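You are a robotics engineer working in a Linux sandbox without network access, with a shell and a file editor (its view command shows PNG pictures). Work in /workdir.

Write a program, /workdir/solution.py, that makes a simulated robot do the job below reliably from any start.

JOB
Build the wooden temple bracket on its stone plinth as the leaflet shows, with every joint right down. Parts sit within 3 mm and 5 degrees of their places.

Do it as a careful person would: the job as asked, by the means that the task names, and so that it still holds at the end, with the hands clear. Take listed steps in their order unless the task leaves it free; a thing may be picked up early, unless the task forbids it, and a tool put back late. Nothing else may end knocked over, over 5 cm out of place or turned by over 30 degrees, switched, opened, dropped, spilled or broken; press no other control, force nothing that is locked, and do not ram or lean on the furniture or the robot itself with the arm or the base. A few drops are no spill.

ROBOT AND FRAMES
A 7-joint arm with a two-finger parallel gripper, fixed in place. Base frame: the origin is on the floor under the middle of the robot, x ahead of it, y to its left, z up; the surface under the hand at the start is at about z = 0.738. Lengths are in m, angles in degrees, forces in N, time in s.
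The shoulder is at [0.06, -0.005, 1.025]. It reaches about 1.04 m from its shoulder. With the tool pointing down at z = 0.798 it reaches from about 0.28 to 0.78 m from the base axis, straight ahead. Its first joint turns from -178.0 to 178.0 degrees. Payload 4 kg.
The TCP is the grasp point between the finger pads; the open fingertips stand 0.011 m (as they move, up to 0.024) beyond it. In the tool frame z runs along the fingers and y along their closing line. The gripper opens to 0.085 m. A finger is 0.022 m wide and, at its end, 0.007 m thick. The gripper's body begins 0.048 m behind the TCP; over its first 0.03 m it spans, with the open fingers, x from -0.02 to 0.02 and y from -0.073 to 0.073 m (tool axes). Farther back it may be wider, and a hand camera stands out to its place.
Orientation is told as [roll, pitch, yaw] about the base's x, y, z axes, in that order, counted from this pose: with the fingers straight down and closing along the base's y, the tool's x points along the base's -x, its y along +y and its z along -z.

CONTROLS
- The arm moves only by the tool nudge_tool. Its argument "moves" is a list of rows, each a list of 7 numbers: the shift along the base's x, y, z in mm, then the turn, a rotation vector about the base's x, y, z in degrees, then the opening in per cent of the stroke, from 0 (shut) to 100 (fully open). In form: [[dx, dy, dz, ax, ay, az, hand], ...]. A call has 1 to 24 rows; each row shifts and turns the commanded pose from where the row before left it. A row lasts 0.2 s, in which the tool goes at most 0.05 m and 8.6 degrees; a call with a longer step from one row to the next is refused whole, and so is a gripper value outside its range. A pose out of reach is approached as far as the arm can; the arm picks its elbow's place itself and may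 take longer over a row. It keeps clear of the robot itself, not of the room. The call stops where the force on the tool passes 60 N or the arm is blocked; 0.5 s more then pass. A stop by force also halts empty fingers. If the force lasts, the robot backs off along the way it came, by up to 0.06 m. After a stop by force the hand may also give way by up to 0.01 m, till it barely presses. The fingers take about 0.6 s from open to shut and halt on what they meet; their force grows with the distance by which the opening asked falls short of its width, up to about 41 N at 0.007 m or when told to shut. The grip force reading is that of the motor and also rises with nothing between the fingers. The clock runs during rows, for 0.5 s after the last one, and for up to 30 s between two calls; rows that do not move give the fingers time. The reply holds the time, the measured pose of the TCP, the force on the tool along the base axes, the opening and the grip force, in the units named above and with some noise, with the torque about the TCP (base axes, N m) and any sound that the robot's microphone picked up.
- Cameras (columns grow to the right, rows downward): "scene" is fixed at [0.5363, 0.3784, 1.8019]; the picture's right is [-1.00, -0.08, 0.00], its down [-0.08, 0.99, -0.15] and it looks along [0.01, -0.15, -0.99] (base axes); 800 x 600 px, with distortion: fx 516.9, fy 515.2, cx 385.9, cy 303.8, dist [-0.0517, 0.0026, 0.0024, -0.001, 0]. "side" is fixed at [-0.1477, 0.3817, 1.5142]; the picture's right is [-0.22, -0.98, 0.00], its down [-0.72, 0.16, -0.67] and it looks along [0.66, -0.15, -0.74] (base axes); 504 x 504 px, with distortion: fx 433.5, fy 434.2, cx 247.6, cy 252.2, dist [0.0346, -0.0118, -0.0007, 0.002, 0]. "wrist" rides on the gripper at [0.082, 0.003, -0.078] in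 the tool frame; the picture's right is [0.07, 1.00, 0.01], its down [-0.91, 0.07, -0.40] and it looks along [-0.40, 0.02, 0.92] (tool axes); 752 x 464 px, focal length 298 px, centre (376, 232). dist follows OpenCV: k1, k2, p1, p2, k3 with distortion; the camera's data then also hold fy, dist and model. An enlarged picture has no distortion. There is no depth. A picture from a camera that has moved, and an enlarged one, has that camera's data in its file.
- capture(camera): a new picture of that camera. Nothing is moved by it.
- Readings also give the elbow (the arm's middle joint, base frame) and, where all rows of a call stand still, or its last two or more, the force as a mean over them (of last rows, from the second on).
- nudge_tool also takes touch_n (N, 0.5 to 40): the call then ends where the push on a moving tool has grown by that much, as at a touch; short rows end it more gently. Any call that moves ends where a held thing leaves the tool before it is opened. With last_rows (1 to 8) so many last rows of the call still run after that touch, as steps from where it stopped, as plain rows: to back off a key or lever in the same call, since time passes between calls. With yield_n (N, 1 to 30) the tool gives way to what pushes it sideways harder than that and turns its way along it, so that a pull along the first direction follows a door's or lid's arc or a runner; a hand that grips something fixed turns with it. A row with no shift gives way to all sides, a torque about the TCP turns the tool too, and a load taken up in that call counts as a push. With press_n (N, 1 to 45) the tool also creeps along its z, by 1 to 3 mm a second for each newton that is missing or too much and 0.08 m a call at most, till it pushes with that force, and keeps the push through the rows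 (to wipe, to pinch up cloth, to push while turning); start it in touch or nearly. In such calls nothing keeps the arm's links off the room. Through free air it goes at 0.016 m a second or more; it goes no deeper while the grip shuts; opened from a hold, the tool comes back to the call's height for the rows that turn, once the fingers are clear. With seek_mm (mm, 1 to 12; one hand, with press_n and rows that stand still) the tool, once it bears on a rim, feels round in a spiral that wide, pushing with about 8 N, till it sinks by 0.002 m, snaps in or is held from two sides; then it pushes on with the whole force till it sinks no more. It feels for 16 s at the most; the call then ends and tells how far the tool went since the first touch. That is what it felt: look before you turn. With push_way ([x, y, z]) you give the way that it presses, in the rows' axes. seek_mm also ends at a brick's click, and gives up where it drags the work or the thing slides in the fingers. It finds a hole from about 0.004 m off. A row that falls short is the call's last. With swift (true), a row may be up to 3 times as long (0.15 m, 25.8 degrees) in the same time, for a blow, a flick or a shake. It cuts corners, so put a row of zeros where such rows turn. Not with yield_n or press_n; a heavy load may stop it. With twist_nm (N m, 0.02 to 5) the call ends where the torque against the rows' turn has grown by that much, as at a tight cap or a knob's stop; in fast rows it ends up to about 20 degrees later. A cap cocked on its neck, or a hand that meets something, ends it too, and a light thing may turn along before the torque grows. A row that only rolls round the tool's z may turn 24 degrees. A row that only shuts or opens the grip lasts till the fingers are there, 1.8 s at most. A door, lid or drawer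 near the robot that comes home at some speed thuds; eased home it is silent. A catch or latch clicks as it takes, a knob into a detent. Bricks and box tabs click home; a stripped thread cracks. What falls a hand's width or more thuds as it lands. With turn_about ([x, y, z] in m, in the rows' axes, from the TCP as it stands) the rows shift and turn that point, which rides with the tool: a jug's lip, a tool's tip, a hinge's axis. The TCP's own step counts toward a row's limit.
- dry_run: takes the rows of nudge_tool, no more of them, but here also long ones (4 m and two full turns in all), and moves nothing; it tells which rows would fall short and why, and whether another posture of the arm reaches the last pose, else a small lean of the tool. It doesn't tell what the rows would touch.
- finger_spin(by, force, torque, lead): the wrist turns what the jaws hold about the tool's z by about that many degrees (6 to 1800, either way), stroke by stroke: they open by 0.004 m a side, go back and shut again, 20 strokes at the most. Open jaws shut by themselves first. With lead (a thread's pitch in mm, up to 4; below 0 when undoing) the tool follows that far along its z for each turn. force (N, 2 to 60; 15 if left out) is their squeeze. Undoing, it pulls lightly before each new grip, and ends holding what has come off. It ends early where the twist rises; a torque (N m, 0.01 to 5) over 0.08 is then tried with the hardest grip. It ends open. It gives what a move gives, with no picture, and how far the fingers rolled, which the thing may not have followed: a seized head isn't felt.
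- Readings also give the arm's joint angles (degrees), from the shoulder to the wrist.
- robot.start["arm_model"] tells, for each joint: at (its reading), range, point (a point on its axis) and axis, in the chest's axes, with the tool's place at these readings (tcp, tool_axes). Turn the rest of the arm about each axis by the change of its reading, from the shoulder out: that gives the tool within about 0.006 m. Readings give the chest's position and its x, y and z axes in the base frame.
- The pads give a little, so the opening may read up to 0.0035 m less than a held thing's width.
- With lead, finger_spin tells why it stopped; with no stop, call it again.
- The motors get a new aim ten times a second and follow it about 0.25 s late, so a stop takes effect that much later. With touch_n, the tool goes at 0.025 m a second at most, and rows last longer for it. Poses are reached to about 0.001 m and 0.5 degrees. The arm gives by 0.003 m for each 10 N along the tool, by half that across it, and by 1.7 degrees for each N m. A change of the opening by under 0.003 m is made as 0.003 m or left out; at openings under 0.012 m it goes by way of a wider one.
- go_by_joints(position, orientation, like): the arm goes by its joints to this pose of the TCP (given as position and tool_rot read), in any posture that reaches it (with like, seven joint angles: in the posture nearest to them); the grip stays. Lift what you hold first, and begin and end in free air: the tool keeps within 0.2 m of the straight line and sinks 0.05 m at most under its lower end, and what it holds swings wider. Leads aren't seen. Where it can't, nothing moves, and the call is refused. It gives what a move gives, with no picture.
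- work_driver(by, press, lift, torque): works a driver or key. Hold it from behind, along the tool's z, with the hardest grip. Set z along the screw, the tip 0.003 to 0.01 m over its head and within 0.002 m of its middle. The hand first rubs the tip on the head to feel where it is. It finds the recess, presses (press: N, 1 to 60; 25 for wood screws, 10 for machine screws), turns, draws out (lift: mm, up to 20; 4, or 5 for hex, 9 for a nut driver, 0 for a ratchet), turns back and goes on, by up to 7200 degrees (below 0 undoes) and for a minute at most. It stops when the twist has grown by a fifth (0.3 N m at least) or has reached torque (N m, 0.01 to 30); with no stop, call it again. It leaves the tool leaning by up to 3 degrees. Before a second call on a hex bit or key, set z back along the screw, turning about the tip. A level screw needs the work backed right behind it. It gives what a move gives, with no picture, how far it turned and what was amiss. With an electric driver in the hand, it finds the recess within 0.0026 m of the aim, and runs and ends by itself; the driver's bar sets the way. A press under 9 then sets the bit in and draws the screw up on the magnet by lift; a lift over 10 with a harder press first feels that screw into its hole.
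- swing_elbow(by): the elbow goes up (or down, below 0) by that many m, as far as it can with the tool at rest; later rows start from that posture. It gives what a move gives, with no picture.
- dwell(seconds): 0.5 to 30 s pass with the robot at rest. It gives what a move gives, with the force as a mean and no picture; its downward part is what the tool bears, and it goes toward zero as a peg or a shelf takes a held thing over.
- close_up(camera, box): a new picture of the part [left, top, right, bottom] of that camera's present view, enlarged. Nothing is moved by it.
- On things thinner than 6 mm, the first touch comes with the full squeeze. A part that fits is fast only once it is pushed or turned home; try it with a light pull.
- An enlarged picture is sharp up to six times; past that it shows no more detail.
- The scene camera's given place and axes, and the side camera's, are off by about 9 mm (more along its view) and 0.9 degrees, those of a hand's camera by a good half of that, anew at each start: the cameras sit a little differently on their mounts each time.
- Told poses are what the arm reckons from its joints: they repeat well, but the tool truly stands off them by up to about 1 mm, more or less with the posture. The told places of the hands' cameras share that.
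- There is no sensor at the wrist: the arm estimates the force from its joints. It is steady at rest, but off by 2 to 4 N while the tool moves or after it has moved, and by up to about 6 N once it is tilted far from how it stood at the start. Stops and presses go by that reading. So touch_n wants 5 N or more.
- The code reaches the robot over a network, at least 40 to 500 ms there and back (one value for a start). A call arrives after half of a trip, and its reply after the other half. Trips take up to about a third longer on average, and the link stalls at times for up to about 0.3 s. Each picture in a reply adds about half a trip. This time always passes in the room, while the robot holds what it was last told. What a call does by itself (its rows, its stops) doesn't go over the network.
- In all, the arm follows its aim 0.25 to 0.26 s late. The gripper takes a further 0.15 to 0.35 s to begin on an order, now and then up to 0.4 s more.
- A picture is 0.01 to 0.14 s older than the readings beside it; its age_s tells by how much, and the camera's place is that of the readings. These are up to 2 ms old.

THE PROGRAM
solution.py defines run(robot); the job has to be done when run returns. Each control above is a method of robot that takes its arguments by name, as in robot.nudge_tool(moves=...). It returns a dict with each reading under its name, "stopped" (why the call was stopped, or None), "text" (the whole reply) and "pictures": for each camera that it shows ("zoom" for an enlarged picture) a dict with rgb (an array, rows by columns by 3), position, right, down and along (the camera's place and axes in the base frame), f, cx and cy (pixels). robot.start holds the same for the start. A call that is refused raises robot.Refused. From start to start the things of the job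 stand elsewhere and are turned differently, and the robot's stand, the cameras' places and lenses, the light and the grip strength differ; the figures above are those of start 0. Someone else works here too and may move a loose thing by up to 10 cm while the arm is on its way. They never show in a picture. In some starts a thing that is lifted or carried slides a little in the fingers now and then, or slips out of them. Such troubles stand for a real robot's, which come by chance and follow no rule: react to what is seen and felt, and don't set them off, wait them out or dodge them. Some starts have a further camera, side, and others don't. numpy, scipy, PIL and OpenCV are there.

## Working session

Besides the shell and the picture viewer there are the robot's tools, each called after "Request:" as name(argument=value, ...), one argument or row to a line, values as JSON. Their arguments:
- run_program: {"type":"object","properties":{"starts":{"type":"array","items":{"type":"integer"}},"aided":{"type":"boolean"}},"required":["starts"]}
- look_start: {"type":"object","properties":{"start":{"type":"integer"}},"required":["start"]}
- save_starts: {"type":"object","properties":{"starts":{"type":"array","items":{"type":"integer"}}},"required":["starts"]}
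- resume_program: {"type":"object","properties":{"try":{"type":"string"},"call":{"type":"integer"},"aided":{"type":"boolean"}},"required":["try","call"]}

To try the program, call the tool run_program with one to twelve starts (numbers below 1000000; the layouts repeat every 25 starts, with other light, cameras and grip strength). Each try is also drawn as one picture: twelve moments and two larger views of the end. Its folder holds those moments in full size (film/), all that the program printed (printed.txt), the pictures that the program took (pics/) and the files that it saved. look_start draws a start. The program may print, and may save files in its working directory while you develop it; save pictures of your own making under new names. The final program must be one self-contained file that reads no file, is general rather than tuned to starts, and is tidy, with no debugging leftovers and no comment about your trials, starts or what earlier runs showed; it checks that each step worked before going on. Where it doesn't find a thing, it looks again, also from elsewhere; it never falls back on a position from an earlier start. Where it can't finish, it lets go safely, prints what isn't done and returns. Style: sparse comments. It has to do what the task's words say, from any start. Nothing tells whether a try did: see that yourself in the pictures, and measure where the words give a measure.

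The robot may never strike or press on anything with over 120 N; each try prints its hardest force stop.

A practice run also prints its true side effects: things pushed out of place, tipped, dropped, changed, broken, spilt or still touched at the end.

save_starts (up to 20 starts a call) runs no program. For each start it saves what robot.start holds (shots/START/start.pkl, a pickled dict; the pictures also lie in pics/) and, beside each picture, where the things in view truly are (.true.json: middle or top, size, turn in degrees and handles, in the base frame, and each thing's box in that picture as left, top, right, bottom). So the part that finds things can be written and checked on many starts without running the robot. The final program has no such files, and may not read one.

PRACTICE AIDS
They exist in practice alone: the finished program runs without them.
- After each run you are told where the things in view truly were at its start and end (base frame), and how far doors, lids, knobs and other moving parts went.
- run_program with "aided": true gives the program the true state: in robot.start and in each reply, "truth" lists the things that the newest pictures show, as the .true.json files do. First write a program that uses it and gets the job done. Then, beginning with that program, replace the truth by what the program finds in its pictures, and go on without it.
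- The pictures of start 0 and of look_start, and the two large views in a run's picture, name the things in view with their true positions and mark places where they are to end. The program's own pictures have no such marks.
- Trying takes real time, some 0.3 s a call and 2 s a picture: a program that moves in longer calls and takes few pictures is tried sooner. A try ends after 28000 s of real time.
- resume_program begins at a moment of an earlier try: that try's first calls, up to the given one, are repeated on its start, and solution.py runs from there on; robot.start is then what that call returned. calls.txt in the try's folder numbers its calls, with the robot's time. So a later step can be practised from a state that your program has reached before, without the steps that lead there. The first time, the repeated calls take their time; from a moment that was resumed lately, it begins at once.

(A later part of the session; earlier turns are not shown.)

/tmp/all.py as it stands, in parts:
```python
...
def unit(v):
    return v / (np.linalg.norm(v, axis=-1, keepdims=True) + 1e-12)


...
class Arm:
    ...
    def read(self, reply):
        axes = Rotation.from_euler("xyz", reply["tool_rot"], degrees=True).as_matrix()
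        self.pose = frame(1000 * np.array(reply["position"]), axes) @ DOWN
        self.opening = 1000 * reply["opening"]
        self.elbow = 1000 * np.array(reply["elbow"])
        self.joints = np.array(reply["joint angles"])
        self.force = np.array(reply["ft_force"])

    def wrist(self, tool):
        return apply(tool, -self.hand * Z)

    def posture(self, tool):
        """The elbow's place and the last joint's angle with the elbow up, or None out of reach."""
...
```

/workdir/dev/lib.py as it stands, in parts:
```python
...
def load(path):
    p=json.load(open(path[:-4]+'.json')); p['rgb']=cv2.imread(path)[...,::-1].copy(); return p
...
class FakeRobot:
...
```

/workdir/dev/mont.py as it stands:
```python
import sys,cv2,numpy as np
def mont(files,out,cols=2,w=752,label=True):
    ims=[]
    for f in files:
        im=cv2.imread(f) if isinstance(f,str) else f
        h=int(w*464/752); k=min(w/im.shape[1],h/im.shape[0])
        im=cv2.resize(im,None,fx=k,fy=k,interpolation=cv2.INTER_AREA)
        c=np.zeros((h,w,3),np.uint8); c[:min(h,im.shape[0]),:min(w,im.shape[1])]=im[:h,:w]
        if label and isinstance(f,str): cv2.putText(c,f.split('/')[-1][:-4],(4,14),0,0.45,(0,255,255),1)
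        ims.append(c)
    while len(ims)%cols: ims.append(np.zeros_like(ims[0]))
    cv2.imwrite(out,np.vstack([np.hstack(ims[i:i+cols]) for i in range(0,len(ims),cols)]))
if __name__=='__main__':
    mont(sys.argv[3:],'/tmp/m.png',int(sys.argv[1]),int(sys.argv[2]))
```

```bash
cd /workdir; awk '$1>=120 && $1<=152' runs/023_start23/debug.txt | cut -c1-200; echo; awk '$1>=78 && $1<=100' runs/023_start15/debug.txt | cut -c1-200; echo;  awk '$1>=118 && $1<=135' runs/023_start24/debug.txt | cut -c1-200; grep -h stopped runs/02[23]*/debug.txt | grep -v touch | cut -c1-200 | head -30
```

```text
120  258  181 tower [ 0.03 -0.04  0.  ] 0.98 (0.98)
120  258  181 sits column 0.98 144.50 [0.09 0.09 0.33] 0.37
120  258  181 SEATED column [ 0.23 -0.35 -0.  ] 0.61
120  258  181 === plan large cross block [834.78 241.3  759.07] (4.50 20.59 30.00 [-9.09 -0.   30.87])
123  264  184 locate large cross block [-0.58  0.14 -0.11] 0.95
126  270  187 gripped 48.40 48.66 [0.2 1.  0.7]
129  277  195 held [-0.75  0.21 -0.47] [ 0.09  0.68 -0.1 ] (0.89)
129  277  195   sight ([-34.5   -1.21  24.89] [-0.03 -1.02  0.06]) F [-0.5 -0.9 -2.3]
129  277  195 tower [-0.35  0.07  0.  ] 0.94 (0.94)
132  280  198 held [-0.22  0.03  0.13] [ 0.04 -0.07  0.02] (0.91)
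132  280  198   sight ([ 0.11  0.08 12.47] [0.11 0.15 0.09]) F [-0.8 -0.4 -1.9]
134  285  204 held [-0.03 -0.01  0.01] [ 0.04 -0.02  0.03] (0.92)
134  285  204   sight ([-0.1   0.39  0.04] [0.11 0.13 0.07]) F [ 0.  -0.1  0.1]
134  285  204 tower [0. 0. 0.] 0.00 (0.00)
134  285  204 TROUBLE retry large cross block
137  290  209 held [ 0.18 -0.05 -0.09] [ 0.04  0.11 -0.01] (0.90)
137  290  209   sight ([-33.53   0.12  25.32] [ 0.39 -0.41  0.1 ]) F [ 0.6 -0.4 -0.2]
137  290  209 tower [ 0.24  0.02 -0.  ] 0.95 (0.95)
140  293  213 held [-0.17  0.02  0.08] [ 0.02 -0.12  0.04] (0.91)
140  293  213   sight ([ 0.86  0.45 12.39] [ 0.27 -0.23 -0.03]) F [ 0.2 -0.8 -1.2]
142  298  218 held [-0.01 -0.02 -0.01] [ 0.02 -0.02  0.04] (0.91)
142  298  218   sight ([0.9  0.11 0.58] [-0.35  0.08 -0.06]) F [ 0.6 -1.  -0.7]
142  298  218 tower [0. 0. 0.] 0.00 (0.00)
142  298  218 TROUBLE retry large cross block
145  302  223 held [ 0.18 -0.03 -0.1 ] [ 0.03  0.1  -0.04] (0.90)
145  302  223   sight ([-33.54   0.23  25.26] [-0.13 -0.48 -0.03]) F [-0.2  0.5 -1.1]
145  302  223 tower [-0.07 -0.09 -0.  ] 0.94 (0.94)
148  306  228 held [-0.19  0.02  0.12] [ 0.01 -0.1   0.05] (0.91)
148  306  228   sight ([ 1.11  1.07 11.89] [ 0.23 -0.22 -0.14]) F [ 1.   0.7 -1.6]
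150  311  234 held [-0.02 -0.01  0.02] [0.02 0.01 0.01] (0.92)
150  311  234   sight ([-0.07  0.24 -0.24] [ 0.24 -0.23 -0.13]) F [-0.5  0.9 -0.7]
150  311  234 tower [0. 0. 0.] 0.00 (0.00)
150  311  234 TROUBLE retry large cross block
151  313  236 TROUBLE the large cross block does not go down
152  315  237 opening 48.40 48.40 [503.3 316.5 874.5]

 80  111   97 gripped 51.30 51.08 [-0.6  0.2 -1.3]
 84  118  106 held [ 0.01  0.39 -0.49] [ 0.01 -0.5  -0.25] (0.90)
 84  118  106   sight ([32.94 -0.68 26.08] [ 0.18 -0.7   0.07]) F [-0.2  0.3 -0.8]
 84  118  106 tower [ 0.16  0.4  -0.  ] 0.96 (0.96)
 87  121  109 held [-0.02  0.04  0.02] [ 0.    0.07 -0.09] (0.91)
 87  121  109   sight ([-0.25 -0.23 12.66] [0.2  0.15 0.17]) F [ 0.1 -0.9 -0.7]
 88  125  114 stopped stopped in row 19: the force on the tool changed by as much as was asked; the commanded pose now lies on the row's line, as far along as the tool got [-0.4  0.7 -1.4]
 89  125  115 held [-0.03  0.02 -0.03] [-0.01 -0.13 -0.01] (0.90)
 89  125  115   sight ([-1.2  -0.17  9.09] [0.   0.14 0.18]) F [-0.4  0.7 -1.4]
 89  125  115 TROUBLE retry large cross block
 92  129  119 held [-0.03 -0.04  0.  ] [-0.04 -0.14  0.01] (0.90)
 92  129  119   sight ([34.06 -0.63 25.77] [ 0.02 -0.11 -0.28]) F [ 0.4 -0.5 -1.4]
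 92  129  119 tower [-0.35 -0.21 -0.  ] 0.95 (0.95)
 97  134  125 held [0.01 0.06 0.01] [ 0.    0.12 -0.03] (0.91)
 97  134  125   sight ([-0.11  0.05 12.58] [ 0.02 -0.01  0.23]) F [-1.1  0.  -0.9]
 99  138  131 held [ 0.01  0.   -0.  ] [-0.01  0.    0.01] (0.91)
 99  138  131   sight ([-0.64  0.25 -0.19] [ 0.05 -0.02 -0.27]) F [-1.1 -0.1  0.3]
 99  138  131 tower [ 0.39 -0.04  0.  ] 1.00 (1.00)

118  272  189 held [ 0.1   0.   -0.03] [0.02 0.11 0.01] (0.98)
118  272  189   sight ([-0.06  0.81  1.34] [ 0.5  -0.04  0.1 ]) F [0.7 4.2 2. ]
118  272  189 tower [ 0.17 -0.04 -0.  ] 0.83 (0.83)
121  277  192 tower [0.24 0.12 0.  ] 0.98 (0.98)
121  277  192 sits column 0.98 126.50 [0.02 0.01 0.07] 0.10
121  277  192 SEATED column [-0.9  -0.09  0.  ] 0.09
121  277  192 === plan large cross block [736.06 107.5  759.85] (7 23.83 15.00 [-4.48 -0.   30.3 ])
124  283  196 locate large cross block [-0.25 -0.05 -0.2 ] 0.95
127  290  199 gripped 56.30 56.32 [-0.2  1.5 -0.2]
129  295  203 stopped stopped in row 8: the held thing left the tool; the commanded pose is now the measured one [-0.3  0.6 -0.9]
129  295  203 TROUBLE the hand was stopped on its way
130  296  204 opening 0.00 56.30 [632.9 199.7 834.9]
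130  296  204 examine [636.36 200.14 820.71] (large cross block)
753 1905 1498 stopped stopped in row 4: the force on the tool changed by as much as was asked; the commanded pose now lies on the row's line, as far along as the tool got [-0.8  0.2  1.1]
124  174  189 stopped stopped in row 18: the force on the tool changed by as much as was asked; the commanded pose now lies on the row's line, as far along as the tool got [-1.2 -1.1 -0.2]
667 1245 1048 stopped None [ 0.  -0.2 -1. ]
667 1245 1048 TROUBLE the hand was stopped on its way
668 1246 1049 stopped None [ 0.1 -1.  -0.9]
789 1626 1306 stopped None [-0.7 -0.8  0.4]
789 1626 1306 TROUBLE the hand was stopped on its way
790 1627 1307 stopped None [ 0.  -1.4 -0.9]
117  247  217 stopped stopped in row 10: the force on the tool changed by as much as was asked; the commanded pose now lies on the row's line, as far along as the tool got [-2.   0.9 -0.2]
155  350  269 stopped stopped in row 3: the held thing left the tool; the commanded pose is now the measured one [-0.9  0.4  0.2]
755 1818 1316 stopped None [1.1 0.2 0.8]
755 1818 1316 TROUBLE the hand was stopped on its way
848 2161 1523 stopped None [0.9 1.6 1.7]
848 2161 1523 TROUBLE the hand was stopped on its way
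849 2162 1524 stopped None [1.1 1.3 0.9]
 88  125  114 stopped stopped in row 19: the force on the tool changed by as much as was asked; the commanded pose now lies on the row's line, as far along as the tool got [-0.4  0.7 -1.4]
1026 1826 2332 stopped None [-1.9 -0.5  0.4]
1027 1827 2333 stopped None [-1.8  0.   1. ]
1027 1827 2333 TROUBLE the hand was stopped on its way
1029 1829 2335 stopped None [-1.8 -0.3  0.9]
129  295  203 stopped stopped in row 8: the held thing left the tool; the commanded pose is now the measured one [-0.3  0.6 -0.9]
129  295  203 TROUBLE the hand was stopped on its way
567 1120 1107 stopped stopped in row 24: the force on the tool changed by as much as was asked; the commanded pose now lies on the row's line, as far along as the tool got [-0.1  2.1  1.3]
```

```bash
cd /workdir; grep -H "out of reach" runs/02[123]*/debug.txt | cut -c1-230; cat dev/calls.py; cat dev/lib.py; cat dev/x_debug.py; cat dev/ev.sh; cat dev/ed.py
```

```text
runs/021_start0/debug.txt:303  704  634 !! out of reach, approached as far as the arm can: row 17 (row 17: the arm would meet the robot's body; short by 0.006 m and 6.0 degrees)
runs/021_start0/debug.txt:310  720  643 !! out of reach, approached as far as the arm can: row 5 (row 5: the arm would meet the robot's body; short by 0.01 m and 7.0 degrees)
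runs/021_start0/debug.txt:314  748  676 !! out of reach, approached as far as the arm can: row 16 (row 16: the arm would meet the robot's body; short by 0.002 m and 4.0 degrees)
runs/021_start0/debug.txt:317  750  678 !! out of reach, approached as far as the arm can: row 2 (row 2: the arm would meet the robot's body; short by 0.01 m and 7.0 degrees)
runs/021_start0/debug.txt:319  751  679 !! out of reach, approached as far as the arm can: row 1 (row 1: the arm would meet the robot's body; short by 0.0 m and 8.0 degrees)
runs/021_start0/debug.txt:324  776  708 !! out of reach, approached as far as the arm can: row 3 (row 3: the arm would meet the robot's body; short by 0.005 m and 3.0 degrees)
runs/021_start0/debug.txt:326  780  710 !! out of reach, approached as far as the arm can: row 13 (row 13: the arm would meet the robot's body; short by 0.003 m and 8.0 degrees)
runs/021_start0/debug.txt:327  781  711 !! out of reach, approached as far as the arm can: row 1 (row 1: the arm would meet the robot's body; short by 0.003 m and 3.0 degrees)
runs/021_start0/debug.txt:329  799  738 !! out of reach, approached as far as the arm can: row 1 (row 1: the arm would meet the robot's body; short by 0.0 m and 5.0 degrees)
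runs/021_start0/debug.txt:333  808  742 !! out of reach, approached as far as the arm can: row 2 (row 2: joint 4 at its end (1 is at the shoulder); short by 0.006 m and 3.0 degrees)
runs/021_start0/debug.txt:335  812  744 !! out of reach, approached as far as the arm can: row 12 (row 12: joint 6 at its end (1 is at the shoulder); short by 0.007 m and 3.0 degrees)
runs/022_start15/debug.txt:667 1245 1048 !! out of reach, approached as far as the arm can: row 9 (row 9: joint 6, 7 at its end (1 is at the shoulder); short by 0.004 m and 2.0 degrees)
runs/022_start15/debug.txt:668 1246 1049 !! out of reach, approached as far as the arm can: row 2 (row 2: joint 6, 7 at its end (1 is at the shoulder); short by 0.012 m and 0.0 degrees)
runs/022_start15/debug.txt:789 1626 1306 !! out of reach, approached as far as the arm can: row 10 (row 10: joint 6, 7 at its end (1 is at the shoulder); short by 0.007 m and 6.0 degrees)
runs/022_start15/debug.txt:790 1627 1307 !! out of reach, approached as far as the arm can: row 1 (row 1: joint 6, 7 at its end (1 is at the shoulder); short by 0.025 m and 0.0 degrees)
runs/022_start24/debug.txt:755 1818 1316 !! out of reach, approached as far as the arm can: row 12 (row 12: joint 1 at its end (1 is at the shoulder); short by 0.009 m and 2.0 degrees)
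runs/022_start24/debug.txt:848 2161 1523 !! out of reach, approached as far as the arm can: row 20 (row 20: joint 1 at its end (1 is at the shoulder); short by 0.009 m and 5.0 degrees)
runs/022_start24/debug.txt:849 2162 1524 !! out of reach, approached as far as the arm can: row 1 (row 1: joint 1 at its end (1 is at the shoulder); short by 0.02 m and 0.0 degrees)
runs/023_start23/debug.txt:1026 1826 2332 !! out of reach, approached as far as the arm can: row 19 (row 19: joint 6, 7 at its end (1 is at the shoulder); short by 0.002 m and 7.0 degrees)
runs/023_start23/debug.txt:1027 1827 2333 !! out of reach, approached as far as the arm can: row 1 (row 1: joint 6, 7 at its end (1 is at the shoulder); short by 0.003 m and 7.0 degrees)
runs/023_start23/debug.txt:1029 1829 2335 !! out of reach, approached as far as the arm can: row 1 (row 1: joint 6, 7 at its end (1 is at the shoulder); short by 0.02 m and 0.0 degrees)
import sys
exec(open('/workdir/dev/lib.py').read())
st,log=pickle.load(open(glob.glob(f'/workdir/runs/{sys.argv[1]}*')[0]+'/log.pkl','rb'))[:2]
a,b=int(sys.argv[2]),int(sys.argv[3])
def pose(p,r): return frame(1000*np.array(p),Rotation.from_euler('xyz',r,degrees=True).as_matrix())@DOWN
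aim=pose(st['position'],st['tool_rot'])
np.set_printoptions(precision=1)
for i,(n,kw,r) in enumerate(log,1):
    if isinstance(r,str):
        if a<=i<=b: print(i,n,'REFUSED',r)
        continue
    if n=='go_by_joints': aim=pose(kw['position'],kw['orientation'])
    elif n=='nudge_tool':
        for m in kw['moves']: aim=frame(aim[:3,3]+m[:3],(turn(m[3:6])@aim)[:3,:3])
    else: continue
    P=pose(r['position'],r['tool_rot'])
    if a<=i<=b: print(i,n[:5],len(kw.get('moves',[])),'t',r['time_s'],P[:3,3],'err',P[:3,3]-aim[:3,3],turn_of(P@inverse(aim)),'F',r['ft_force'],'o',r['opening'],r['grip_force'],np.array(r['joint angles']).round().astype(int),(r['stopped'] or '')[:60], [l for l in r['text'].splitlines() if l.split(':')[0] not in r and not l.startswith('stopped')] if len(sys.argv)>4 else '')
    if r['stopped']: aim=P
import glob,json,sys,os,pickle,time
sys.path.insert(0,'/workdir/dev')
from mont import mont
exec(compile(''.join(open(f).read() for f in sorted(glob.glob('/workdir/src/[a-y]_*.py'))),'/tmp/all.py','exec'))
open('/tmp/all.py','w').write(''.join(open(f).read() for f in sorted(glob.glob('/workdir/src/[a-y]_*.py'))))
np.set_printoptions(precision=2,suppress=True,linewidth=200)
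def load(path):
    p=json.load(open(path[:-4]+'.json')); p['rgb']=cv2.imread(path)[...,::-1].copy(); return p
def draw(view,parts,k=1,others=()):
    im=cv2.resize(view.rgb[...,::-1],None,fx=k,fy=k,interpolation=cv2.INTER_CUBIC)
    for t in trace_all([view],parts,others,2):
        g,tr=t.match(t.part.world(t.points),0.3)
        for p,q in zip(t.origin,tr):
            cv2.circle(im,tuple(int(x) for x in ((p+0.5)*k-0.5)*16),12,(255,255,0) if q>0.25 else (255,0,255),-1,cv2.LINE_AA,4)
    return im
NAMES={'stone plinth':'plinth','round column':'column'}
def truth(i):
    th={}
    for f in glob.glob(f'/workdir/shots/{i}/pics/*.true.json'):
        for t in json.load(open(f))['things']: th[(t['name'],tuple(t['centre']))]=t
    th=list(th.values()); s=[t for t in th if t['name']=='long green arm'][0]['size'][0]/.194
    return [Part(NAMES.get(t['name'],t['name']),frame([1000*t['centre'][0],1000*t['centre'][1],1000*t['foot_top_z'][0]])@turn(t['yaw']*Z),s) for t in th]
class FakeRobot:
    def __init__(s,start): s.start=start
def survey_data(i):
    d=sorted(glob.glob(f'/workdir/runs/00[78]_start{i}'))[-1]
    st,log=pickle.load(open(d+'/log.pkl','rb'))
    arm=Arm(FakeRobot(st)); files=[f for f in sorted(glob.glob(d+'/pics/*.png')) if '/000_' not in f]
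    assert len(files)==len(log)
    V={}
    for f,l in zip(files,log):
        arm.pose,arm.opening,arm.elbow=l['pose'],l['opening'],l['elbow']
        v=arm.view('scene' if l['tag'] in('scene','tile') else 'wrist',load(f)); v.name=f.split('/')[-1][:3]
        V.setdefault(l['tag'],[]).append(v)
    return arm,V
SETS=[0,1,4,6,7,9,12,13,16,22]
class End(Exception): pass
class Replay:
    class Refused(Exception): pass
    def __init__(s,d,last=None):
        s.d=d if d.startswith('/') else '/workdir/runs/'+d
        s.start,s.log=pickle.load(open(s.d+'/log.pkl','rb'))[:2]; s.n=0; s.last=last or len(s.log)
        s.files=iter([f for f in sorted(glob.glob(s.d+'/pics/*.png'),key=lambda f:int(f.split('/')[-1].split('_')[0])) if '/000_' not in f])
    def __getattr__(s,name):
        def call(**kw):
            if s.n>=s.last: raise End()
            nm,k,r=s.log[s.n]; s.n+=1
            if nm!=name: raise End(f'diverged at {s.n}: {nm} vs {name}')
            if isinstance(r,str): raise s.Refused(r)
            r=dict(r); r['pictures']={c:dict(p,rgb=cv2.imread(next(s.files))[...,::-1].copy()) for c,p in r.get('pictures',{}).items()}
            return r
        return call
exec(open('/workdir/dev/x_state.py').read())
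def folder(tag):
    r,_,s=str(tag).partition(':'); return sorted(glob.glob(f'/workdir/runs/{int(r):03d}_start{s or "*"}'))[0]
def state(tag,call):
    d=folder(tag); R=Replay(d); b=load_state(d,call,R); R.n=b.call
    files=list(R.files); later=sum(len(r.get('pictures',{})) for _,_,r in R.log[b.call:] if not isinstance(r,str))
    R.files=iter(files[len(files)-later:]); return b
def views_in(tag,a,z,call=None):
    """all pictures of calls a..z as views, with the builder state at call"""
    d=folder(tag); R=Replay(d); b=load_state(d,call or a,R); arm=b.arm
    files=list(R.files); V={}
    total=sum(len(r.get('pictures',{})) for _,_,r in R.log if not isinstance(r,str)); k=len(files)-total
    for n,(nm,kw,r) in enumerate(R.log,1):
        if isinstance(r,str): continue
        if 'position' in r and 'tool_rot' in r and 'elbow' in r and n<=z: arm.read(r)
        for c,p in r.get('pictures',{}).items():
            if a<=n<=z: V[n]=arm.view(kw['camera'],dict(p,rgb=cv2.imread(files[k])[...,::-1].copy())); V[n].cam=kw['camera']
            k+=1
    return b,V
np.set_printoptions(precision=2, suppress=True, linewidth=200)
_t0 = time.time(); _summary = []; _states = {}; RESUME = None; STOP = 99; LIMIT = 1700
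class _Spy:
    def __init__(self, robot):
        self.robot, self.start, self.Refused, self.n, self.log, self.truth, self.t = robot, robot.start, robot.Refused, 0, [], None, 0
    def __getattr__(self, name):
        def call(**kw):
            self.n += 1
            if time.time() - _t0 > LIMIT: _summary.append('TIME CAP'); raise KeyboardInterrupt
            try:
                r = getattr(self.robot, name)(**kw)
            except self.Refused as e:
                self.log.append((name, kw, str(e))); DEBUG('REFUSED', str(e)); raise
            self.log.append((name, kw, {k: ({c: {a: b for a, b in p.items() if a != 'rgb'} for c, p in v.items()} if k == 'pictures' else v) for k, v in r.items()}))
            self.truth = r.get('truth') or self.truth; self.t = r.get('time_s', self.t)
            for line in r['text'].splitlines():
                if any(w in line for w in ('sound', 'reach', 'heard', 'short')): DEBUG('!!', line)
            return r
        return call
def _fmt(a):
    if isinstance(a, (float, np.floating)): return '%.2f' % a
    if isinstance(a, (list, tuple)): return '(' + ' '.join(map(_fmt, a)) + ')'
    return str(a)
def DEBUG(tag, *a, view=None, parts=()):
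    if tag == 'identify': return
    if tag == 'state':
        _states[_spy.n] = dump_state(a[0])
        if len(a[0].tower) >= STOP: raise KeyboardInterrupt
        return
    line = ' '.join(['%3d %4.0f %4.0f' % (_spy.n, _spy.t, time.time() - _t0), tag, *map(_fmt, a)])
    open('debug.txt', 'a').write(line + '\n')
    if tag in ('TROUBLE', 'END'): _summary.append(line[:4] + line[14:100].replace('TROUBLE', ''))
    for k, view in enumerate([] if view is None else view if isinstance(view, list) else [view]):
        im = view.rgb[..., ::-1].copy()
        for t in trace_all([view], parts, (), 2):
            g, tr = t.match(t.part.world(t.points), 0.3)
            for p, q in zip(t.origin, tr):
                cv2.circle(im, tuple(int(x) for x in p * 16), 12, (255, 255, 0) if q > 0.25 else (255, 0, 255), -1, cv2.LINE_AA, 4)
        cv2.imwrite('v%03d_%s%s.jpg' % (_spy.n, tag.strip(), k or ''), im)
_run = run
def run(robot):
    global _spy
    _spy = _Spy(robot)
    try:
        if RESUME:
            folder, call = RESUME
            _spy.start, log, _ = pickle.load(open(folder + '/log.pkl', 'rb'))
            _spy.log, _spy.n = log[:call], call
            b = load_state(folder, call, _spy); assert b.call == call
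            b.build()
        else:
            _run(_spy)
    except KeyboardInterrupt: pass
    except Exception:
        DEBUG('CRASH', traceback.format_exc()); _summary.append(traceback.format_exc()[-200:])
    print('\n'.join(_summary[:3] + _summary[3:][-4:]))
    pickle.dump((_spy.start, _spy.log, _states), open('log.pkl', 'wb'))
#!/bin/bash
# ev.sh RUN: events of all its starts
cd /workdir/runs; for d in $1*; do echo "#### $d"; grep -E '!!|TROUBLE|FOUND|staging|recognise|examine|opening|drag|gone|INSPECT|via|make room' $d/debug.txt | python3 -c "
import sys,re
last=None
for l in sys.stdin:
    w=l.split(); l=' '.join([w[0]]+w[3:])
    if 'INSPECT' in l: l=w[0]+' INSPECT max %.2f'%max(map(float,re.findall(r'[\d.]+',l.split('INSPECT')[1])))
    if 'recognise' in l: l=l[:48]
    print(re.sub(r'(\d\d+)\.\d*',r'\1',l)[:130])"; done
import glob
def rep(a,b,n=1):
    hits=[f for f in sorted(glob.glob('/workdir/src/*.py')) if a in open(f).read()]
    assert len(hits)==1,(hits,a)
    s=open(hits[0]).read(); assert s.count(a)==n,(s.count(a),a)
    open(hits[0],'w').write(s.replace(a,b))
def redef(name,new):
    """replace a def (any indent) by name"""
    import re
    hits=[]
    for f in sorted(glob.glob('/workdir/src/*.py')):
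        L=open(f).read().split('\n')
        for i,l in enumerate(L):
            if re.match(r'\s*(def|class) '+name+r'[(:]',l): hits.append((f,L,i))
    assert len(hits)==1,(name,len(hits))
    f,L,i=hits[0]; ind=len(L[i])-len(L[i].lstrip()); j=i+1
    while j<len(L) and (not L[j].strip() or len(L[j])-len(L[j].lstrip())>ind): j+=1
    while not L[j-1].strip(): j-=1
    if not new:
        while j<len(L)-1 and not L[j].strip(): j+=1
    open(f,'w').write('\n'.join(L[:i]+(new.strip('\n').split('\n') if new else [])+L[j:]))
```

```bash
cd /workdir; awk '$1>=296 && $1<=330' runs/023_start10/debug.txt | cut -c1-200; python dev/calls.py 022_start15 660 672 | cut -c1-200;  python dev/calls.py 022_start24 748 760 | cut -c1-200
```

```text
296  533  499 held [ 0.   -0.03  0.01] [-0.01  0.1   0.04] (0.92)
296  533  499   sight ([ 0.22 -0.52  0.16] [ 0.35  0.27 -0.16]) F [-0.6  0.2  0. ]
296  533  499 tower [-0.36  0.21 -0.  ] 0.97 (1.00)
296  533  499 TRIAL 7 1.40 45 0.90 1 0.16 0.50
299  538  505 held [0.02 0.02 0.01] [ 0.   -0.05 -0.02] (0.90)
299  538  505   sight ([ 0.38 -0.45 21.58] [-0.29 -0.08  0.27]) F [-0.4  0.1 -0.5]
299  538  505 tower [-0.16 -0.16 -0.  ] 0.98 (1.00)
302  541  509 held [-0.    0.01 -0.03] [-0.   -0.03  0.  ] (0.90)
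302  541  509   sight ([1.02 0.4  9.1 ] [-0.28 -0.09  0.26]) F [-0.9  0.2 -0.1]
304  546  517 held [-0.01  0.    0.04] [-0.    0.08 -0.02] (0.91)
304  546  517   sight ([-1.5   0.66  1.73] [-0.34  0.37 -0.25]) F [1.6 0.1 3. ]
304  546  518 tower [1.86 0.16 0.  ] 0.84 (0.86)
304  546  518 TRIAL 7 1.40 45 0.00 1 1.73 3.50
307  551  524 held [-0.    0.   -0.05] [-0.   -0.05 -0.01] (0.89)
307  551  524   sight ([ 0.16 -0.5  21.47] [-0.3  -0.01 -0.2 ]) F [-0.4 -0.3 -0.2]
307  551  524 tower [2.34 0.   0.  ] 0.34 (0.25)
307  551  524 TROUBLE the tower is not as it was
308  553  526 opening 31.30 31.30 [579.5 288.9 917.6]
310  557  531 held [-0.25 -0.01  0.38] [-0.    0.18 -0.02] (0.96)
323  590  551   fitted 0.70 [-0.42  1.37 -0.  ] ([-0.18 -0.25  0.29] [ 0.18 -0.07  0.02] [-0.05  0.28  0.03]) (0.50 0.86 0.96 0.94 0.93 0.91 0.91)
323  590  551 === plan grooved block [598.33 128.9  742.27] (7 15.62 15.00 [-3.58 -0.   30.88])
325  596  554 locate grooved block [ 0.17  0.78 -0.1 ] 0.99
329  603  557 gripped 31.30 31.24 [-0.1  1.1  0.3]
660 nudge 12 t 1230.1 [353.3  30.1 849.7] err [ 1.3  2.8 -6.3] [-0.7  0.1 -0.3] F [-0.7, -0.6, -0.5] o 0.0848 0.0 [-36  76 -82  96  43  99  55]  
662 nudge 17 t 1234.3 [305.2 128.7 860. ] err [ 1.1  3.1 -6.2] [-0.2 -0.5 -0.2] F [-1.7, -1.0, -1.4] o 0.0848 0.0 [ 10  62 -79 120  59 100  85]  
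664 nudge 24 t 1240.0 [414.1 -28.  921.8] err [ 0.8  3.2 -6.1] [-0.2 -0.3 -0.3] F [-0.4, -1.9, -2.3] o 0.0848 0.0 [ -64   72 -104  106   51   86  133]  
665 nudge 7 t 1241.9 [344.6 -24.1 862. ] err [ 0.9  2.6 -5.5] [-0.3  0.  -0.3] F [0.6, -1.3, -1.5] o 0.0848 0.1 [ -74   86 -102  116   51   82  138]  
667 nudge 24 t 1244.7 [ 330.9 -107.1  867.6] err [ 27.1 169.5 -17.9] [ -21.5   19.1 -101.6] F [0.0, -0.2, -1.0] o 0.0848 0.1 [ -63   93 -118  110   59  117  176]  
668 nudge 5 t 1245.8 [ 330.7 -105.9  928.4] err [  26.9  170.7 -137. ] [ -21.7   19.3 -102.1] F [0.1, -1.0, -0.9] o 0.0848 0.2 [ -62   85 -120  105   51  118  175]  
669 go_by 0 t 1250.5 [ 487.4 -136.5 1037.7] err [-0.2 -0.1  0.2] [-0.3  0.   0.1] F [0.7, -1.9, -0.6] o 0.0848 0.1 [-61   5 -33 113 -24  38 121]  
670 nudge 24 t 1257.6 [238.8 354.1 998. ] err [ 0.7  0.2 -0.6] [-0.1 -0.1 -0. ] F [2.0, -0.3, -0.5] o 0.0848 0.0 [ 32  19 -59 107  40  67  -5]  
671 nudge 17 t 1261.6 [ 88.1 651.6 974.6] err [ 1.9 -0.8 -0.3] [ 0.2  0.1 -0.2] F [0.4, -0.3, -0.6] o 0.0848 0.1 [ 87  62 -44  27  54 104  15]  
748 nudge 23 t 1794.1 [386.2 509.  973. ] err [2.3 9.5 0.7] [-0.  -0.  -0.5] F [-0.3, 0.2, 1.6] o 0.0851 0.1 [ 56  51 -24  45  31  94  59]  
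750 nudge 24 t 1802.2 [257.1 317.1 923. ] err [ 2.3 10.2  0.9] [ 0.6  0.2 -0.2] F [2.0, 3.8, 2.0] o 0.0851 0.2 [  80   30  -28  138   82   71 -165]  
752 nudge 24 t 1811.2 [531.2 159.8 928.8] err [ 1.4 10.6  0.7] [-0.1  0.6 -0.2] F [2.6, 2.9, 2.4] o 0.0851 0.2 [132 -67 120  94 -15  56 110]  
753 nudge 4 t 1812.9 [551.  148.1 929.2] err [ 1.6 10.2  0.6] [-0.   0.4 -0.2] F [2.1, 2.9, 2.4] o 0.0851 0.2 [135 -71 118  82  -9  67 108]  
755 nudge 18 t 1817.9 [ 534.2  360.8 1046. ] err [  7.9 -65.    7.1] [17.2 -4.5  6.9] F [1.1, 0.2, 0.8] o 0.0851 0.1 [175 -53  94  68  50  83  13]  
756 nudge 1 t 1819.2 [ 535.2  360.  1054.5] err [  8.9 -65.8   8. ] [17.4 -4.2  6.7] F [1.4, 0.2, 0.5] o 0.0851 0.0 [175 -53  93  67  50  84  14]  
757 go_by 0 t 1828.2 [ 421.3  273.3 1043.7] err [0.3 0.  0. ] [-0.2  0.2  0.1] F [0.1, 2.6, -0.6] o 0.0851 0.2 [ -2   5 -28 112 -24  40 120]  
758 nudge 17 t 1832.6 [ 514.6  -15.7 1043.8] err [-0.2 -0.4  0.1] [ 0.  -0.   0.1] F [2.2, 2.6, 0.2] o 0.0851 0.1 [-22   4  -8 112 -28  40 123]  
760 nudge 24 t 1839.1 [ 141.1  380.6 1044.6] err [-2.   1.1  1.1] [-0.   0.1  0.2] F [2.3, 0.0, 0.8] o 0.0851 0.0 [  6  -8 -50 120 -38  46 134]  
```

```bash
cd /workdir; cat > /tmp/s.py <<'E'
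exec(open('/workdir/dev/lib.py').read())
for d in sorted(glob.glob('/workdir/runs/02[23]*')):
    st,log=pickle.load(open(d+'/log.pkl','rb'))[:2]
    arm=Arm(FakeRobot(st)); R=[]
    for n,kw,r in log:
        if isinstance(r,str) or n!='nudge_tool': continue
        arm.read(r); p=arm.posture(arm.pose)
        if not p: continue
        line=unit(arm.wrist(arm.pose)-arm.shoulder)
        a,b=[unit((e-arm.shoulder)-line*((e-arm.shoulder)@line)) for e in (p[0],arm.elbow)]
        R.append([np.degrees(np.arctan2(np.cross(a,b)@line,a@b)),p[1],*arm.joints,arm.elbow[2],p[0][2]-arm.elbow[2]])
    R=np.array(R); k=np.polyfit(R[:,1],R[:,0],1)
    print(d[-11:],'swing',R[:,0].min().round(),R[:,0].max().round(),'fit',k,'res',np.std(R[:,0]-np.polyval(k,R[:,1])).round(),'j1',R[:,2].min(),R[:,2].max(),'j2',R[:,3].min(),R[:,3].max(),'j6',R[:,7].max(),'j7',R[:,8].min(),R[:,8].max(),'ez',R[:,9].min().round(),R[:,10].max().round())
E
python /tmp/s.py; grep -l swing_elbow runs/*/calls.txt
```

```text
022_start10 swing -41.0 35.0 fit [  0.16 -10.81] res 9.0 j1 -42.9 99.8 j2 -6.4 74.5 j6 114.8 j7 -164.6 156.1 ez 1134.0 63.0
022_start14 swing -42.0 41.0 fit [ 0.18 -1.47] res 8.0 j1 -61.1 109.7 j2 2.8 75.9 j6 95.8 j7 -138.0 158.9 ez 1125.0 53.0
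022_start15 swing -60.0 114.0 fit [ 0.16 10.92] res 22.0 j1 -95.6 115.4 j2 -6.5 93.2 j6 117.9 j7 -165.3 175.5 ez 1007.0 388.0
022_start17 swing -42.0 53.0 fit [0.19 4.92] res 11.0 j1 -51.7 109.7 j2 -6.0 76.8 j6 107.6 j7 -141.4 147.8 ez 1126.0 66.0
022_start18 swing -49.0 35.0 fit [ 0.17 -4.88] res 8.0 j1 -51.8 100.4 j2 1.2 71.7 j6 111.2 j7 -135.4 156.9 ez 1153.0 60.0
022_start19 swing -32.0 26.0 fit [ 0.13 -5.65] res 6.0 j1 -60.1 71.2 j2 -5.1 68.2 j6 107.2 j7 -139.0 162.5 ez 1182.0 42.0
022_start20 swing -35.0 51.0 fit [ 0.17 -1.1 ] res 9.0 j1 -55.2 109.5 j2 3.9 75.0 j6 99.2 j7 -130.4 149.5 ez 1136.0 72.0
022_start21 swing -44.0 39.0 fit [ 0.18 -1.12] res 7.0 j1 -52.7 101.5 j2 -9.3 75.0 j6 98.6 j7 -153.4 152.7 ez 1130.0 45.0
022_start23 swing -50.0 34.0 fit [ 0.17 -8.73] res 8.0 j1 -53.3 105.3 j2 3.2 75.7 j6 101.2 j7 -151.6 166.2 ez 1128.0 81.0
022_start24 swing -23.0 103.0 fit [ 0.11 19.31] res 16.0 j1 -78.5 175.4 j2 -97.5 81.8 j6 112.3 j7 -165.1 153.3 ez 976.0 353.0
023_start10 swing -44.0 74.0 fit [ 0.3  -7.49] res 18.0 j1 -44.3 91.9 j2 -6.3 81.2 j6 103.0 j7 -121.1 148.3 ez 1086.0 159.0
023_start15 swing -60.0 58.0 fit [0.24 4.04] res 10.0 j1 -60.6 114.7 j2 2.1 78.8 j6 104.6 j7 -136.8 147.2 ez 1101.0 90.0
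023_start23 swing -85.0 34.0 fit [  0.2  -18.66] res 14.0 j1 -68.9 110.2 j2 -6.6 80.7 j6 117.6 j7 -175.6 175.5 ez 1087.0 174.0
023_start24 swing -18.0 61.0 fit [ 0.15 18.73] res 8.0 j1 -43.5 93.8 j2 -7.3 77.9 j6 112.8 j7 -157.3 150.8 ez 1119.0 123.0
runs/007_start0/calls.txt
runs/007_start6/calls.txt
```

```bash
cd /workdir; grep -B1 -A1 swing_elbow runs/007_start0/calls.txt | cut -c1-300 | head -20; grep -n -i -B2 -A8 "swing_elbow" dev/x_collect.py dev/base0.py | head -60; head -c 1500 runs/007_start0/printed.txt
```

```text
47 34.3 s nudge_tool
48 35.2 s swing_elbow
49 36.2 s nudge_tool
dev/x_collect.py-36-        arm.follow([mid, T], rest=2); say('cal')
dev/x_collect.py-37-        if 0:
dev/x_collect.py:38:            t=time.time(); r = robot.swing_elbow(by=0.3); arm.read(r); print(r['text'], time.time()-t); say('swing'); arm.follow([], rest=2); say('rest')
dev/x_collect.py-39-        shot('calfull', lambda: arm.picture('wrist'))
dev/x_collect.py-40-        shot('cal', lambda: arm.look(pl.corners))
dev/x_collect.py-41-    pickle.dump((robot.start, log), open('log.pkl', 'wb'))
sweep [ 0.1  0.2 -0.1] [-0.07  0.12 -0.08] [-39.3  -1.9 -21.3 115.1  -2.2  41.8  93.3] (array([-2., -6.,  0.]), 90) [-0.6  0.1 -0.1]
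sweep [-0.3  0.1  0.6] [-0.09  0.11 -0.28] [-33.8  -2.1 -25.6 115.1  -2.5  41.9  93.5] (array([-1., -8.,  0.]), 90) [-0.5 -0.5 -0.1]
sweep [-0.7 -0.2  0.2] [-0.01  0.1   0.12] [-28.4  -2.3 -29.6 115.2  -3.5  41.9  94.9] (array([  1., -11.,   0.]), 90) [ 0.7  0.3 -0.2]
sweep [-0.2 -0.3  0.3] [-0.02  0.1  -0.08] [-23.   -2.3 -33.9 115.2  -3.7  42.   95. ] (array([  3., -12.,   0.]), 90) [ 0.5  0.7 -0.9]
sweep [-0.3  0.  -0.5] [-0.13  0.05  0.02] [-17.5  -2.4 -38.3 115.2  -4.1  41.9  95.6] (array([  5., -13.,   0.]), 90) [-0.2  0.9  0. ]
sweep [-0.  -0.2  0.4] [-0.11  0.17 -0.28] [-12.2  -2.7 -42.6 115.1  -4.6  42.1  95.9] (array([  9., -14.,   0.]), 90) [ 0.4 -0.3 -0.3]
sweep [-0.4 -0.8  0.4] [-0.07 -0.07  0.12] [ -7.   -3.3 -46.7 115.4  -6.   42.   97.8] (array([ 15., -15.,   0.]), 90) [-0.3  0.6 -0.3]
sweep [-0.4 -0.3  0.3] [-0.    0.    0.12] [ -1.8  -3.5 -51.  115.4  -6.9  42.   98.6] (array([ 20., -14.,   1.]), 90) [-0.4  1.5 -1.2]
sweep [-0.7 -0.4 -0.4] [-0.    0.    0.02] [  3.5  -3.9 -55.2 115.4  -7.8  42.2  99.4] (array([ 25., -13.,   1.]), 90) [-0.1  1.1  0.7]
True
cal [-0.7 -0.1 -0.6] [-0.05  0.08 -0.33] [ 21.4  48.7 -32.2  59.8  24.2  77.5  73. ] (array([-52.,  60.,  16.]), 87) [-1.5  0.2 -1.3]
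True
cal [-0.2 -1.   0.3] [-0.05  0.08 -0.23] [ 21.1  53.  -30.5  66.5  26.2  67.   71. ] (array([-54.,  66.,  18.]), 87) [-0.8  0.2  0. ]
True
```

```bash
cd /workdir; cat src/a_geom.py
```

```text
"""Builds the temple bracket on its plinth. Lengths are in mm, angles in degrees."""
import collections
import contextlib
import copy
import functools
import itertools

import cv2
import numpy as np
from scipy import ndimage
from scipy.optimize import least_squares
from scipy.spatial import ConvexHull, Delaunay, cKDTree
from scipy.spatial.transform import Rotation

X, Y, Z = np.eye(3)
DEBUG = None


class Trouble(Exception):
    """A step that did not work."""


def unit(v):
    return v / (np.linalg.norm(v, axis=-1, keepdims=True) + 1e-12)


def wrap(angle, period=360.0):
    return (angle + period / 2) % period - period / 2


def heading(v):
    return np.degrees(np.arctan2(v[1], v[0]))


def frame(origin=(0, 0, 0), axes=np.eye(3)):
    T = np.eye(4)
    T[:3, :3], T[:3, 3] = axes, origin
    return T


def turn(vector):
    return frame(axes=cv2.Rodrigues(np.radians(np.asarray(vector, float)))[0])


def turn_of(T):
    return Rotation.from_matrix(T[:3, :3]).as_rotvec(degrees=True)


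def turn_between(a, b):
    axis = np.cross(a, b)
    return turn(unit(axis) * heading([a @ b, np.linalg.norm(axis)]))


def nearest(poses, other):
    return max(poses, key=lambda pose: (pose * other)[:3, :3].sum())


def inverse(T):
    return frame(-T[:3, :3].T @ T[:3, 3], T[:3, :3].T)


def apply(T, points):
    return np.asarray(points, float) @ T[:3, :3].T + T[:3, 3]


def about(point, T):
    return frame(point) @ T @ frame(-np.asarray(point))


def between(a, b, share):
    return frame(share * (b - a)[:3, 3]) @ a @ turn(share * turn_of(inverse(a) @ b))


def raised(T, height):
    return frame(height * Z) @ T


def tilt_of(T):
    return np.degrees(np.arccos(np.clip(T[2, 2], -1, 1)))


def levelled(T):
    return frame(T[:3, 3]) @ turn(heading(T[:, 0]) * Z)


def span(reach, step):
    n = int(round(reach / step))
    return np.arange(-n, n + 1) * step


def box(xs, ys, zs):
    return np.array(list(itertools.product(xs, ys, zs)), float)


class Solids:
    """A union of convex solids."""

    def __init__(self, solids):
        self.solids = [np.asarray(s, float) for s in solids]
        self.hulls = [ConvexHull(s) for s in self.solids]
        planes = [np.unique(h.equations.round(6), axis=0) for h in self.hulls]
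        self.first = np.cumsum([0] + [len(p) for p in planes[:-1]])
        self.planes = np.vstack(planes)
        self.corners = np.vstack(self.solids)
        self.low, self.high = self.corners.min(0), self.corners.max(0)
        self.middle, self.bounds = (self.low + self.high) / 2, box(*zip(self.low, self.high))
        self.radius = np.linalg.norm(self.high - self.middle)

    def depths(self, points):
        return points @ self.planes[:, :3].T + self.planes[:, 3]

    def distance(self, points):
        return np.maximum.reduceat(self.depths(points), self.first, axis=1).min(1)

    def crossings(self, points, rays, grow):
        """How far along each ray, as a share of it, the last solid ends; 0 where the ray meets none."""
        slope = rays @ self.planes[:, :3].T + 1e-12
        cut = (grow - self.depths(points)) / slope
        enter = np.maximum.reduceat(np.where(slope < 0, cut, 0), self.first, axis=1)
        leave = np.minimum.reduceat(np.where(slope > 0, cut, 1), self.first, axis=1)
        return (leave * (enter < leave)).max(1)

    def hides(self, points, eye, shrink):
        """Tells for each point whether the line from it to the eye passes through a solid."""
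        rays = eye - points + 1e-9
        ends = (self.low + shrink - points) / rays, (self.high - shrink - points) / rays
        near = np.maximum(np.minimum(*ends).max(1), 0) < np.maximum(*ends).min(1)
        if near.any():
            near[near] = self.crossings(points[near], rays[near], -shrink) > 0
        return near


BEVELS = {"stone": 1.2, "red": 0.8, "wood": 0.2, "blue": 0.42, "green": 0.42}


class Shape(Solids):
    """A part's form at nominal size, with points along its edges for matching pictures."""

    def __init__(self, colour, symmetry, body, pegs=()):
        super().__init__(list(body) + list(pegs))
        self.colour, self.symmetry = colour, symmetry
        self.body = Solids(body)
        self.spots = [(colour, self.face_points(self.body, 5.0))]
        self.spots += [("wood", self.face_points(Solids([one]), 2.0)) for one in pegs]
        self.is_bar = self.high[0] > 2 * self.high[1]
        point, way, left, right = np.concatenate([e for h in self.hulls for e in self.edges(h)], axis=1)
        ring = np.radians(np.arange(2.6, 360, 5))
        across = np.cross(way, left)
        filled = np.mean([self.distance(point + 0.05 * (np.cos(a) * left + np.sin(a) * across)) < 0
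                          for a in ring], axis=0)
        real = (np.abs(filled - 0.5) > 0.01) & (filled < 0.95)
        self.points, self.ways, self.left, self.right = point[real], way[real], left[real], right[real]
        bend = (self.left * self.right).sum(1)
        self.sharp = bend < 0.8
        self.convex = filled[real] < 0.5
        bevelled = self.convex & self.sharp & (self.body.distance(self.points) < 0.01)
        bevel = (BEVELS[colour] * (1 - bend) * bevelled)[:, None]
        self.left_lip = bevel * unit(bend[:, None] * self.left - self.right)
        self.right_lip = bevel * unit(bend[:, None] * self.right - self.left)
        self.skin = np.vstack([self.corners, self.points[self.sharp], self.spots[0][1]])

    def face_points(self, solids, step):
        points = solids.middle + box(*[span(half, step) for half in solids.high - solids.middle])
        depths = solids.depths(points)
        nearest = np.abs(depths - solids.distance(points)[:, None]).argmin(1)
        gap = depths[np.arange(len(points)), nearest]
        points = (points - gap[:, None] * solids.planes[nearest, :3])[np.abs(gap) <= step / 2]
        return points[np.abs(self.distance(points)) < 0.01]

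    @staticmethod
    def edges(hull):
        normals = hull.equations[:, :3]
        for i, k in itertools.product(range(len(normals)), range(3)):
            j = hull.neighbors[i, k]
            if j > i and normals[i] @ normals[j] < 0.999:
                a, b = hull.points[np.delete(hull.simplices[i], k)]
                length = np.linalg.norm(b - a)
                n = int(round(min(length / 2, 2.5 * length ** 0.5)))
                if length > 2.2:
                    t = (np.arange(n)[:, None] + 0.75) / (n + 0.5)
                    yield np.array(np.broadcast_arrays(a + t * (b - a), unit(b - a), normals[i], normals[j]))


HALF, SLOT, CHAMFER = 9.0, 9.3, 1.2
INNER, OUTER = 43.0, 82.0
SLAB, BOSS = 26.0, 34.0


def stack(*levels):
    return np.vstack([box((-r, r), (-r, r), [z]) for r, z in levels])


def drum(*levels):
    a = np.radians(np.arange(0, 360, 10))
    return np.vstack([np.c_[r * np.cos(a), r * np.sin(a), 0 * a + z] for r, z in levels])


def peg(x, half, low, high):
    return stack((half, low), (half, high - CHAMFER), (half - CHAMFER, high)) + x * X


def block(foot, half, waist, floor, top, crossed):
    def ear(inner, z):
        return box((inner, half) if crossed else (-half, half), (inner, half), [z])

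    one = np.vstack([ear(SLOT, floor), ear(SLOT, top - CHAMFER), ear(SLOT + CHAMFER, top)])
    ears = [one * (x, y, 1) for x in ((1, -1) if crossed else (1,)) for y in (1, -1)]
    return Shape("wood", 90 if crossed else 180, [stack((foot, 0), (half, waist), (half, floor))] + ears)


def bar(colour, height, end, notches, pegs=()):
    """Blue bars are notched from above, green ones from below."""
    mouth, back = (height, 0) if colour == "blue" else (0, height)
    lip = mouth + CHAMFER * np.sign(back - mouth)

    def cheek(x, side):
        return [(x + side * SLOT, back), (x + side * SLOT, lip), (x + side * (SLOT + CHAMFER), mouth)]

    starts = [[(-x, z) for x, z in end]] + [cheek(x, 1) for x in notches]
    stops = [cheek(x, -1) for x in notches] + [end]
    outlines = [a + b for a, b in zip(starts, stops)]
    outlines += [list(itertools.product((x - SLOT, x + SLOT), (back, height / 2))) for x in notches]
    body = [[(x, y, z) for x, z in outline for y in (-HALF, HALF)] for outline in outlines]
    return Shape(colour, 180, body, [peg(x, 4, height, height + 6) for x in pegs])


def bracket_arm(colour, half, pegs):
    end = [(half - x, z) for x, z in ((0, 24), (0, 16), (1.9, 10.7), (5.9, 5.9), (13, 1.85), (24, 0))]
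    return bar(colour, 24, end, [0], pegs)


def beam(colour):
    return bar(colour, 20, [(106, 20), (106, 5), (102, 0)], [-OUTER, OUTER])


SHAPES = {
    "plinth": Shape("stone", 90, [stack((64.7, 2), (64.7, SLAB)), drum((34, SLAB), (34, 29.3), (33.4, 30.3), (26, BOSS))],
                    [peg(0, 8, BOSS, 48)]),
    "column": Shape("red", 90, [drum((19, 0), (19, 50), (18.7, 51), (18, 51.7), (17, 52))], [peg(0, 7, 52, 62)]),
    "large cross block": block(19, 26, 11, 18, 30, True),
    "small cross block": block(11.5, 15, 7, 12, 20, True),
    "grooved block": block(11.5, 15, 7, 12, 20, False),
    "short blue arm": bracket_arm("blue", 58, (-INNER, INNER)),
    "short green arm": bracket_arm("green", 58, (-INNER, 0, INNER)),
    "long blue arm": bracket_arm("blue", 97, (-OUTER, OUTER)),
    "long green arm": bracket_arm("green", 97, (-OUTER, OUTER)),
    "blue beam": beam("blue"),
    "green beam": beam("green"),
}


class Part:
    def __init__(self, kind, pose, scale):
        self.kind, self.shape, self.pose, self.scale = kind, SHAPES[kind], pose, scale
        self.quality = self.evidence = 0.0

    def at(self, pose):
        return Part(self.kind, pose, self.scale)

    def world(self, points):
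        return apply(self.pose, np.asarray(points) * self.scale)

    def local(self, points):
        return apply(inverse(self.pose), points) / self.scale

    @property
    def centre(self):
        return self.world(self.shape.middle)

    @property
    def corners(self):
        return self.world(self.shape.corners)

    @property
    def bounds(self):
        return self.world(self.shape.bounds)

    @property
    def radius(self):
        return self.scale * self.shape.radius

    def hides(self, points, eye):
        return self.shape.hides(self.local(points), self.local(eye), 0.15)


def alike(part):
    """The poses in which a part looks the same as it does now."""
    return [part.pose @ turn(yaw * Z) for yaw in range(0, 360, part.shape.symmetry)]


def mismatch(part, other):
    return min(np.linalg.norm(part.at(pose).bounds - other.bounds, axis=1).max() for pose in alike(part))


def gap_between(part, other):
    return part.shape.distance(part.local(other.world(other.shape.skin))).min()


def fingertip(opening):
    """How far the fingertips stand beyond the TCP."""
    return np.sqrt(57 ** 2 - (opening / 2 - 5) ** 2) - 32.5


def finger_boxes(opening):
    def link(half, *outline):
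        return np.array([(x, y, z) for x in (-half, half) for y, z in outline])

    y, tip = opening / 2, fingertip(opening)
    side = [box((-11, 11), (y, y + 7), (tip - 38, tip)),
            box((-7.5, 7.5), (y + 7, y + 14), (tip - 38, tip - 6.5)),
            link(14, (y, tip - 37), (y + 15, tip - 37), (y + 31, tip - 47), (69, -68), (42, -85), (y, tip - 56)),
            link(20, (y, tip - 56), (y + 11, tip - 56), (24, -85), (0, -85), (0, -48))]
    return side + [b * (1, -1, 1) for b in side]
```

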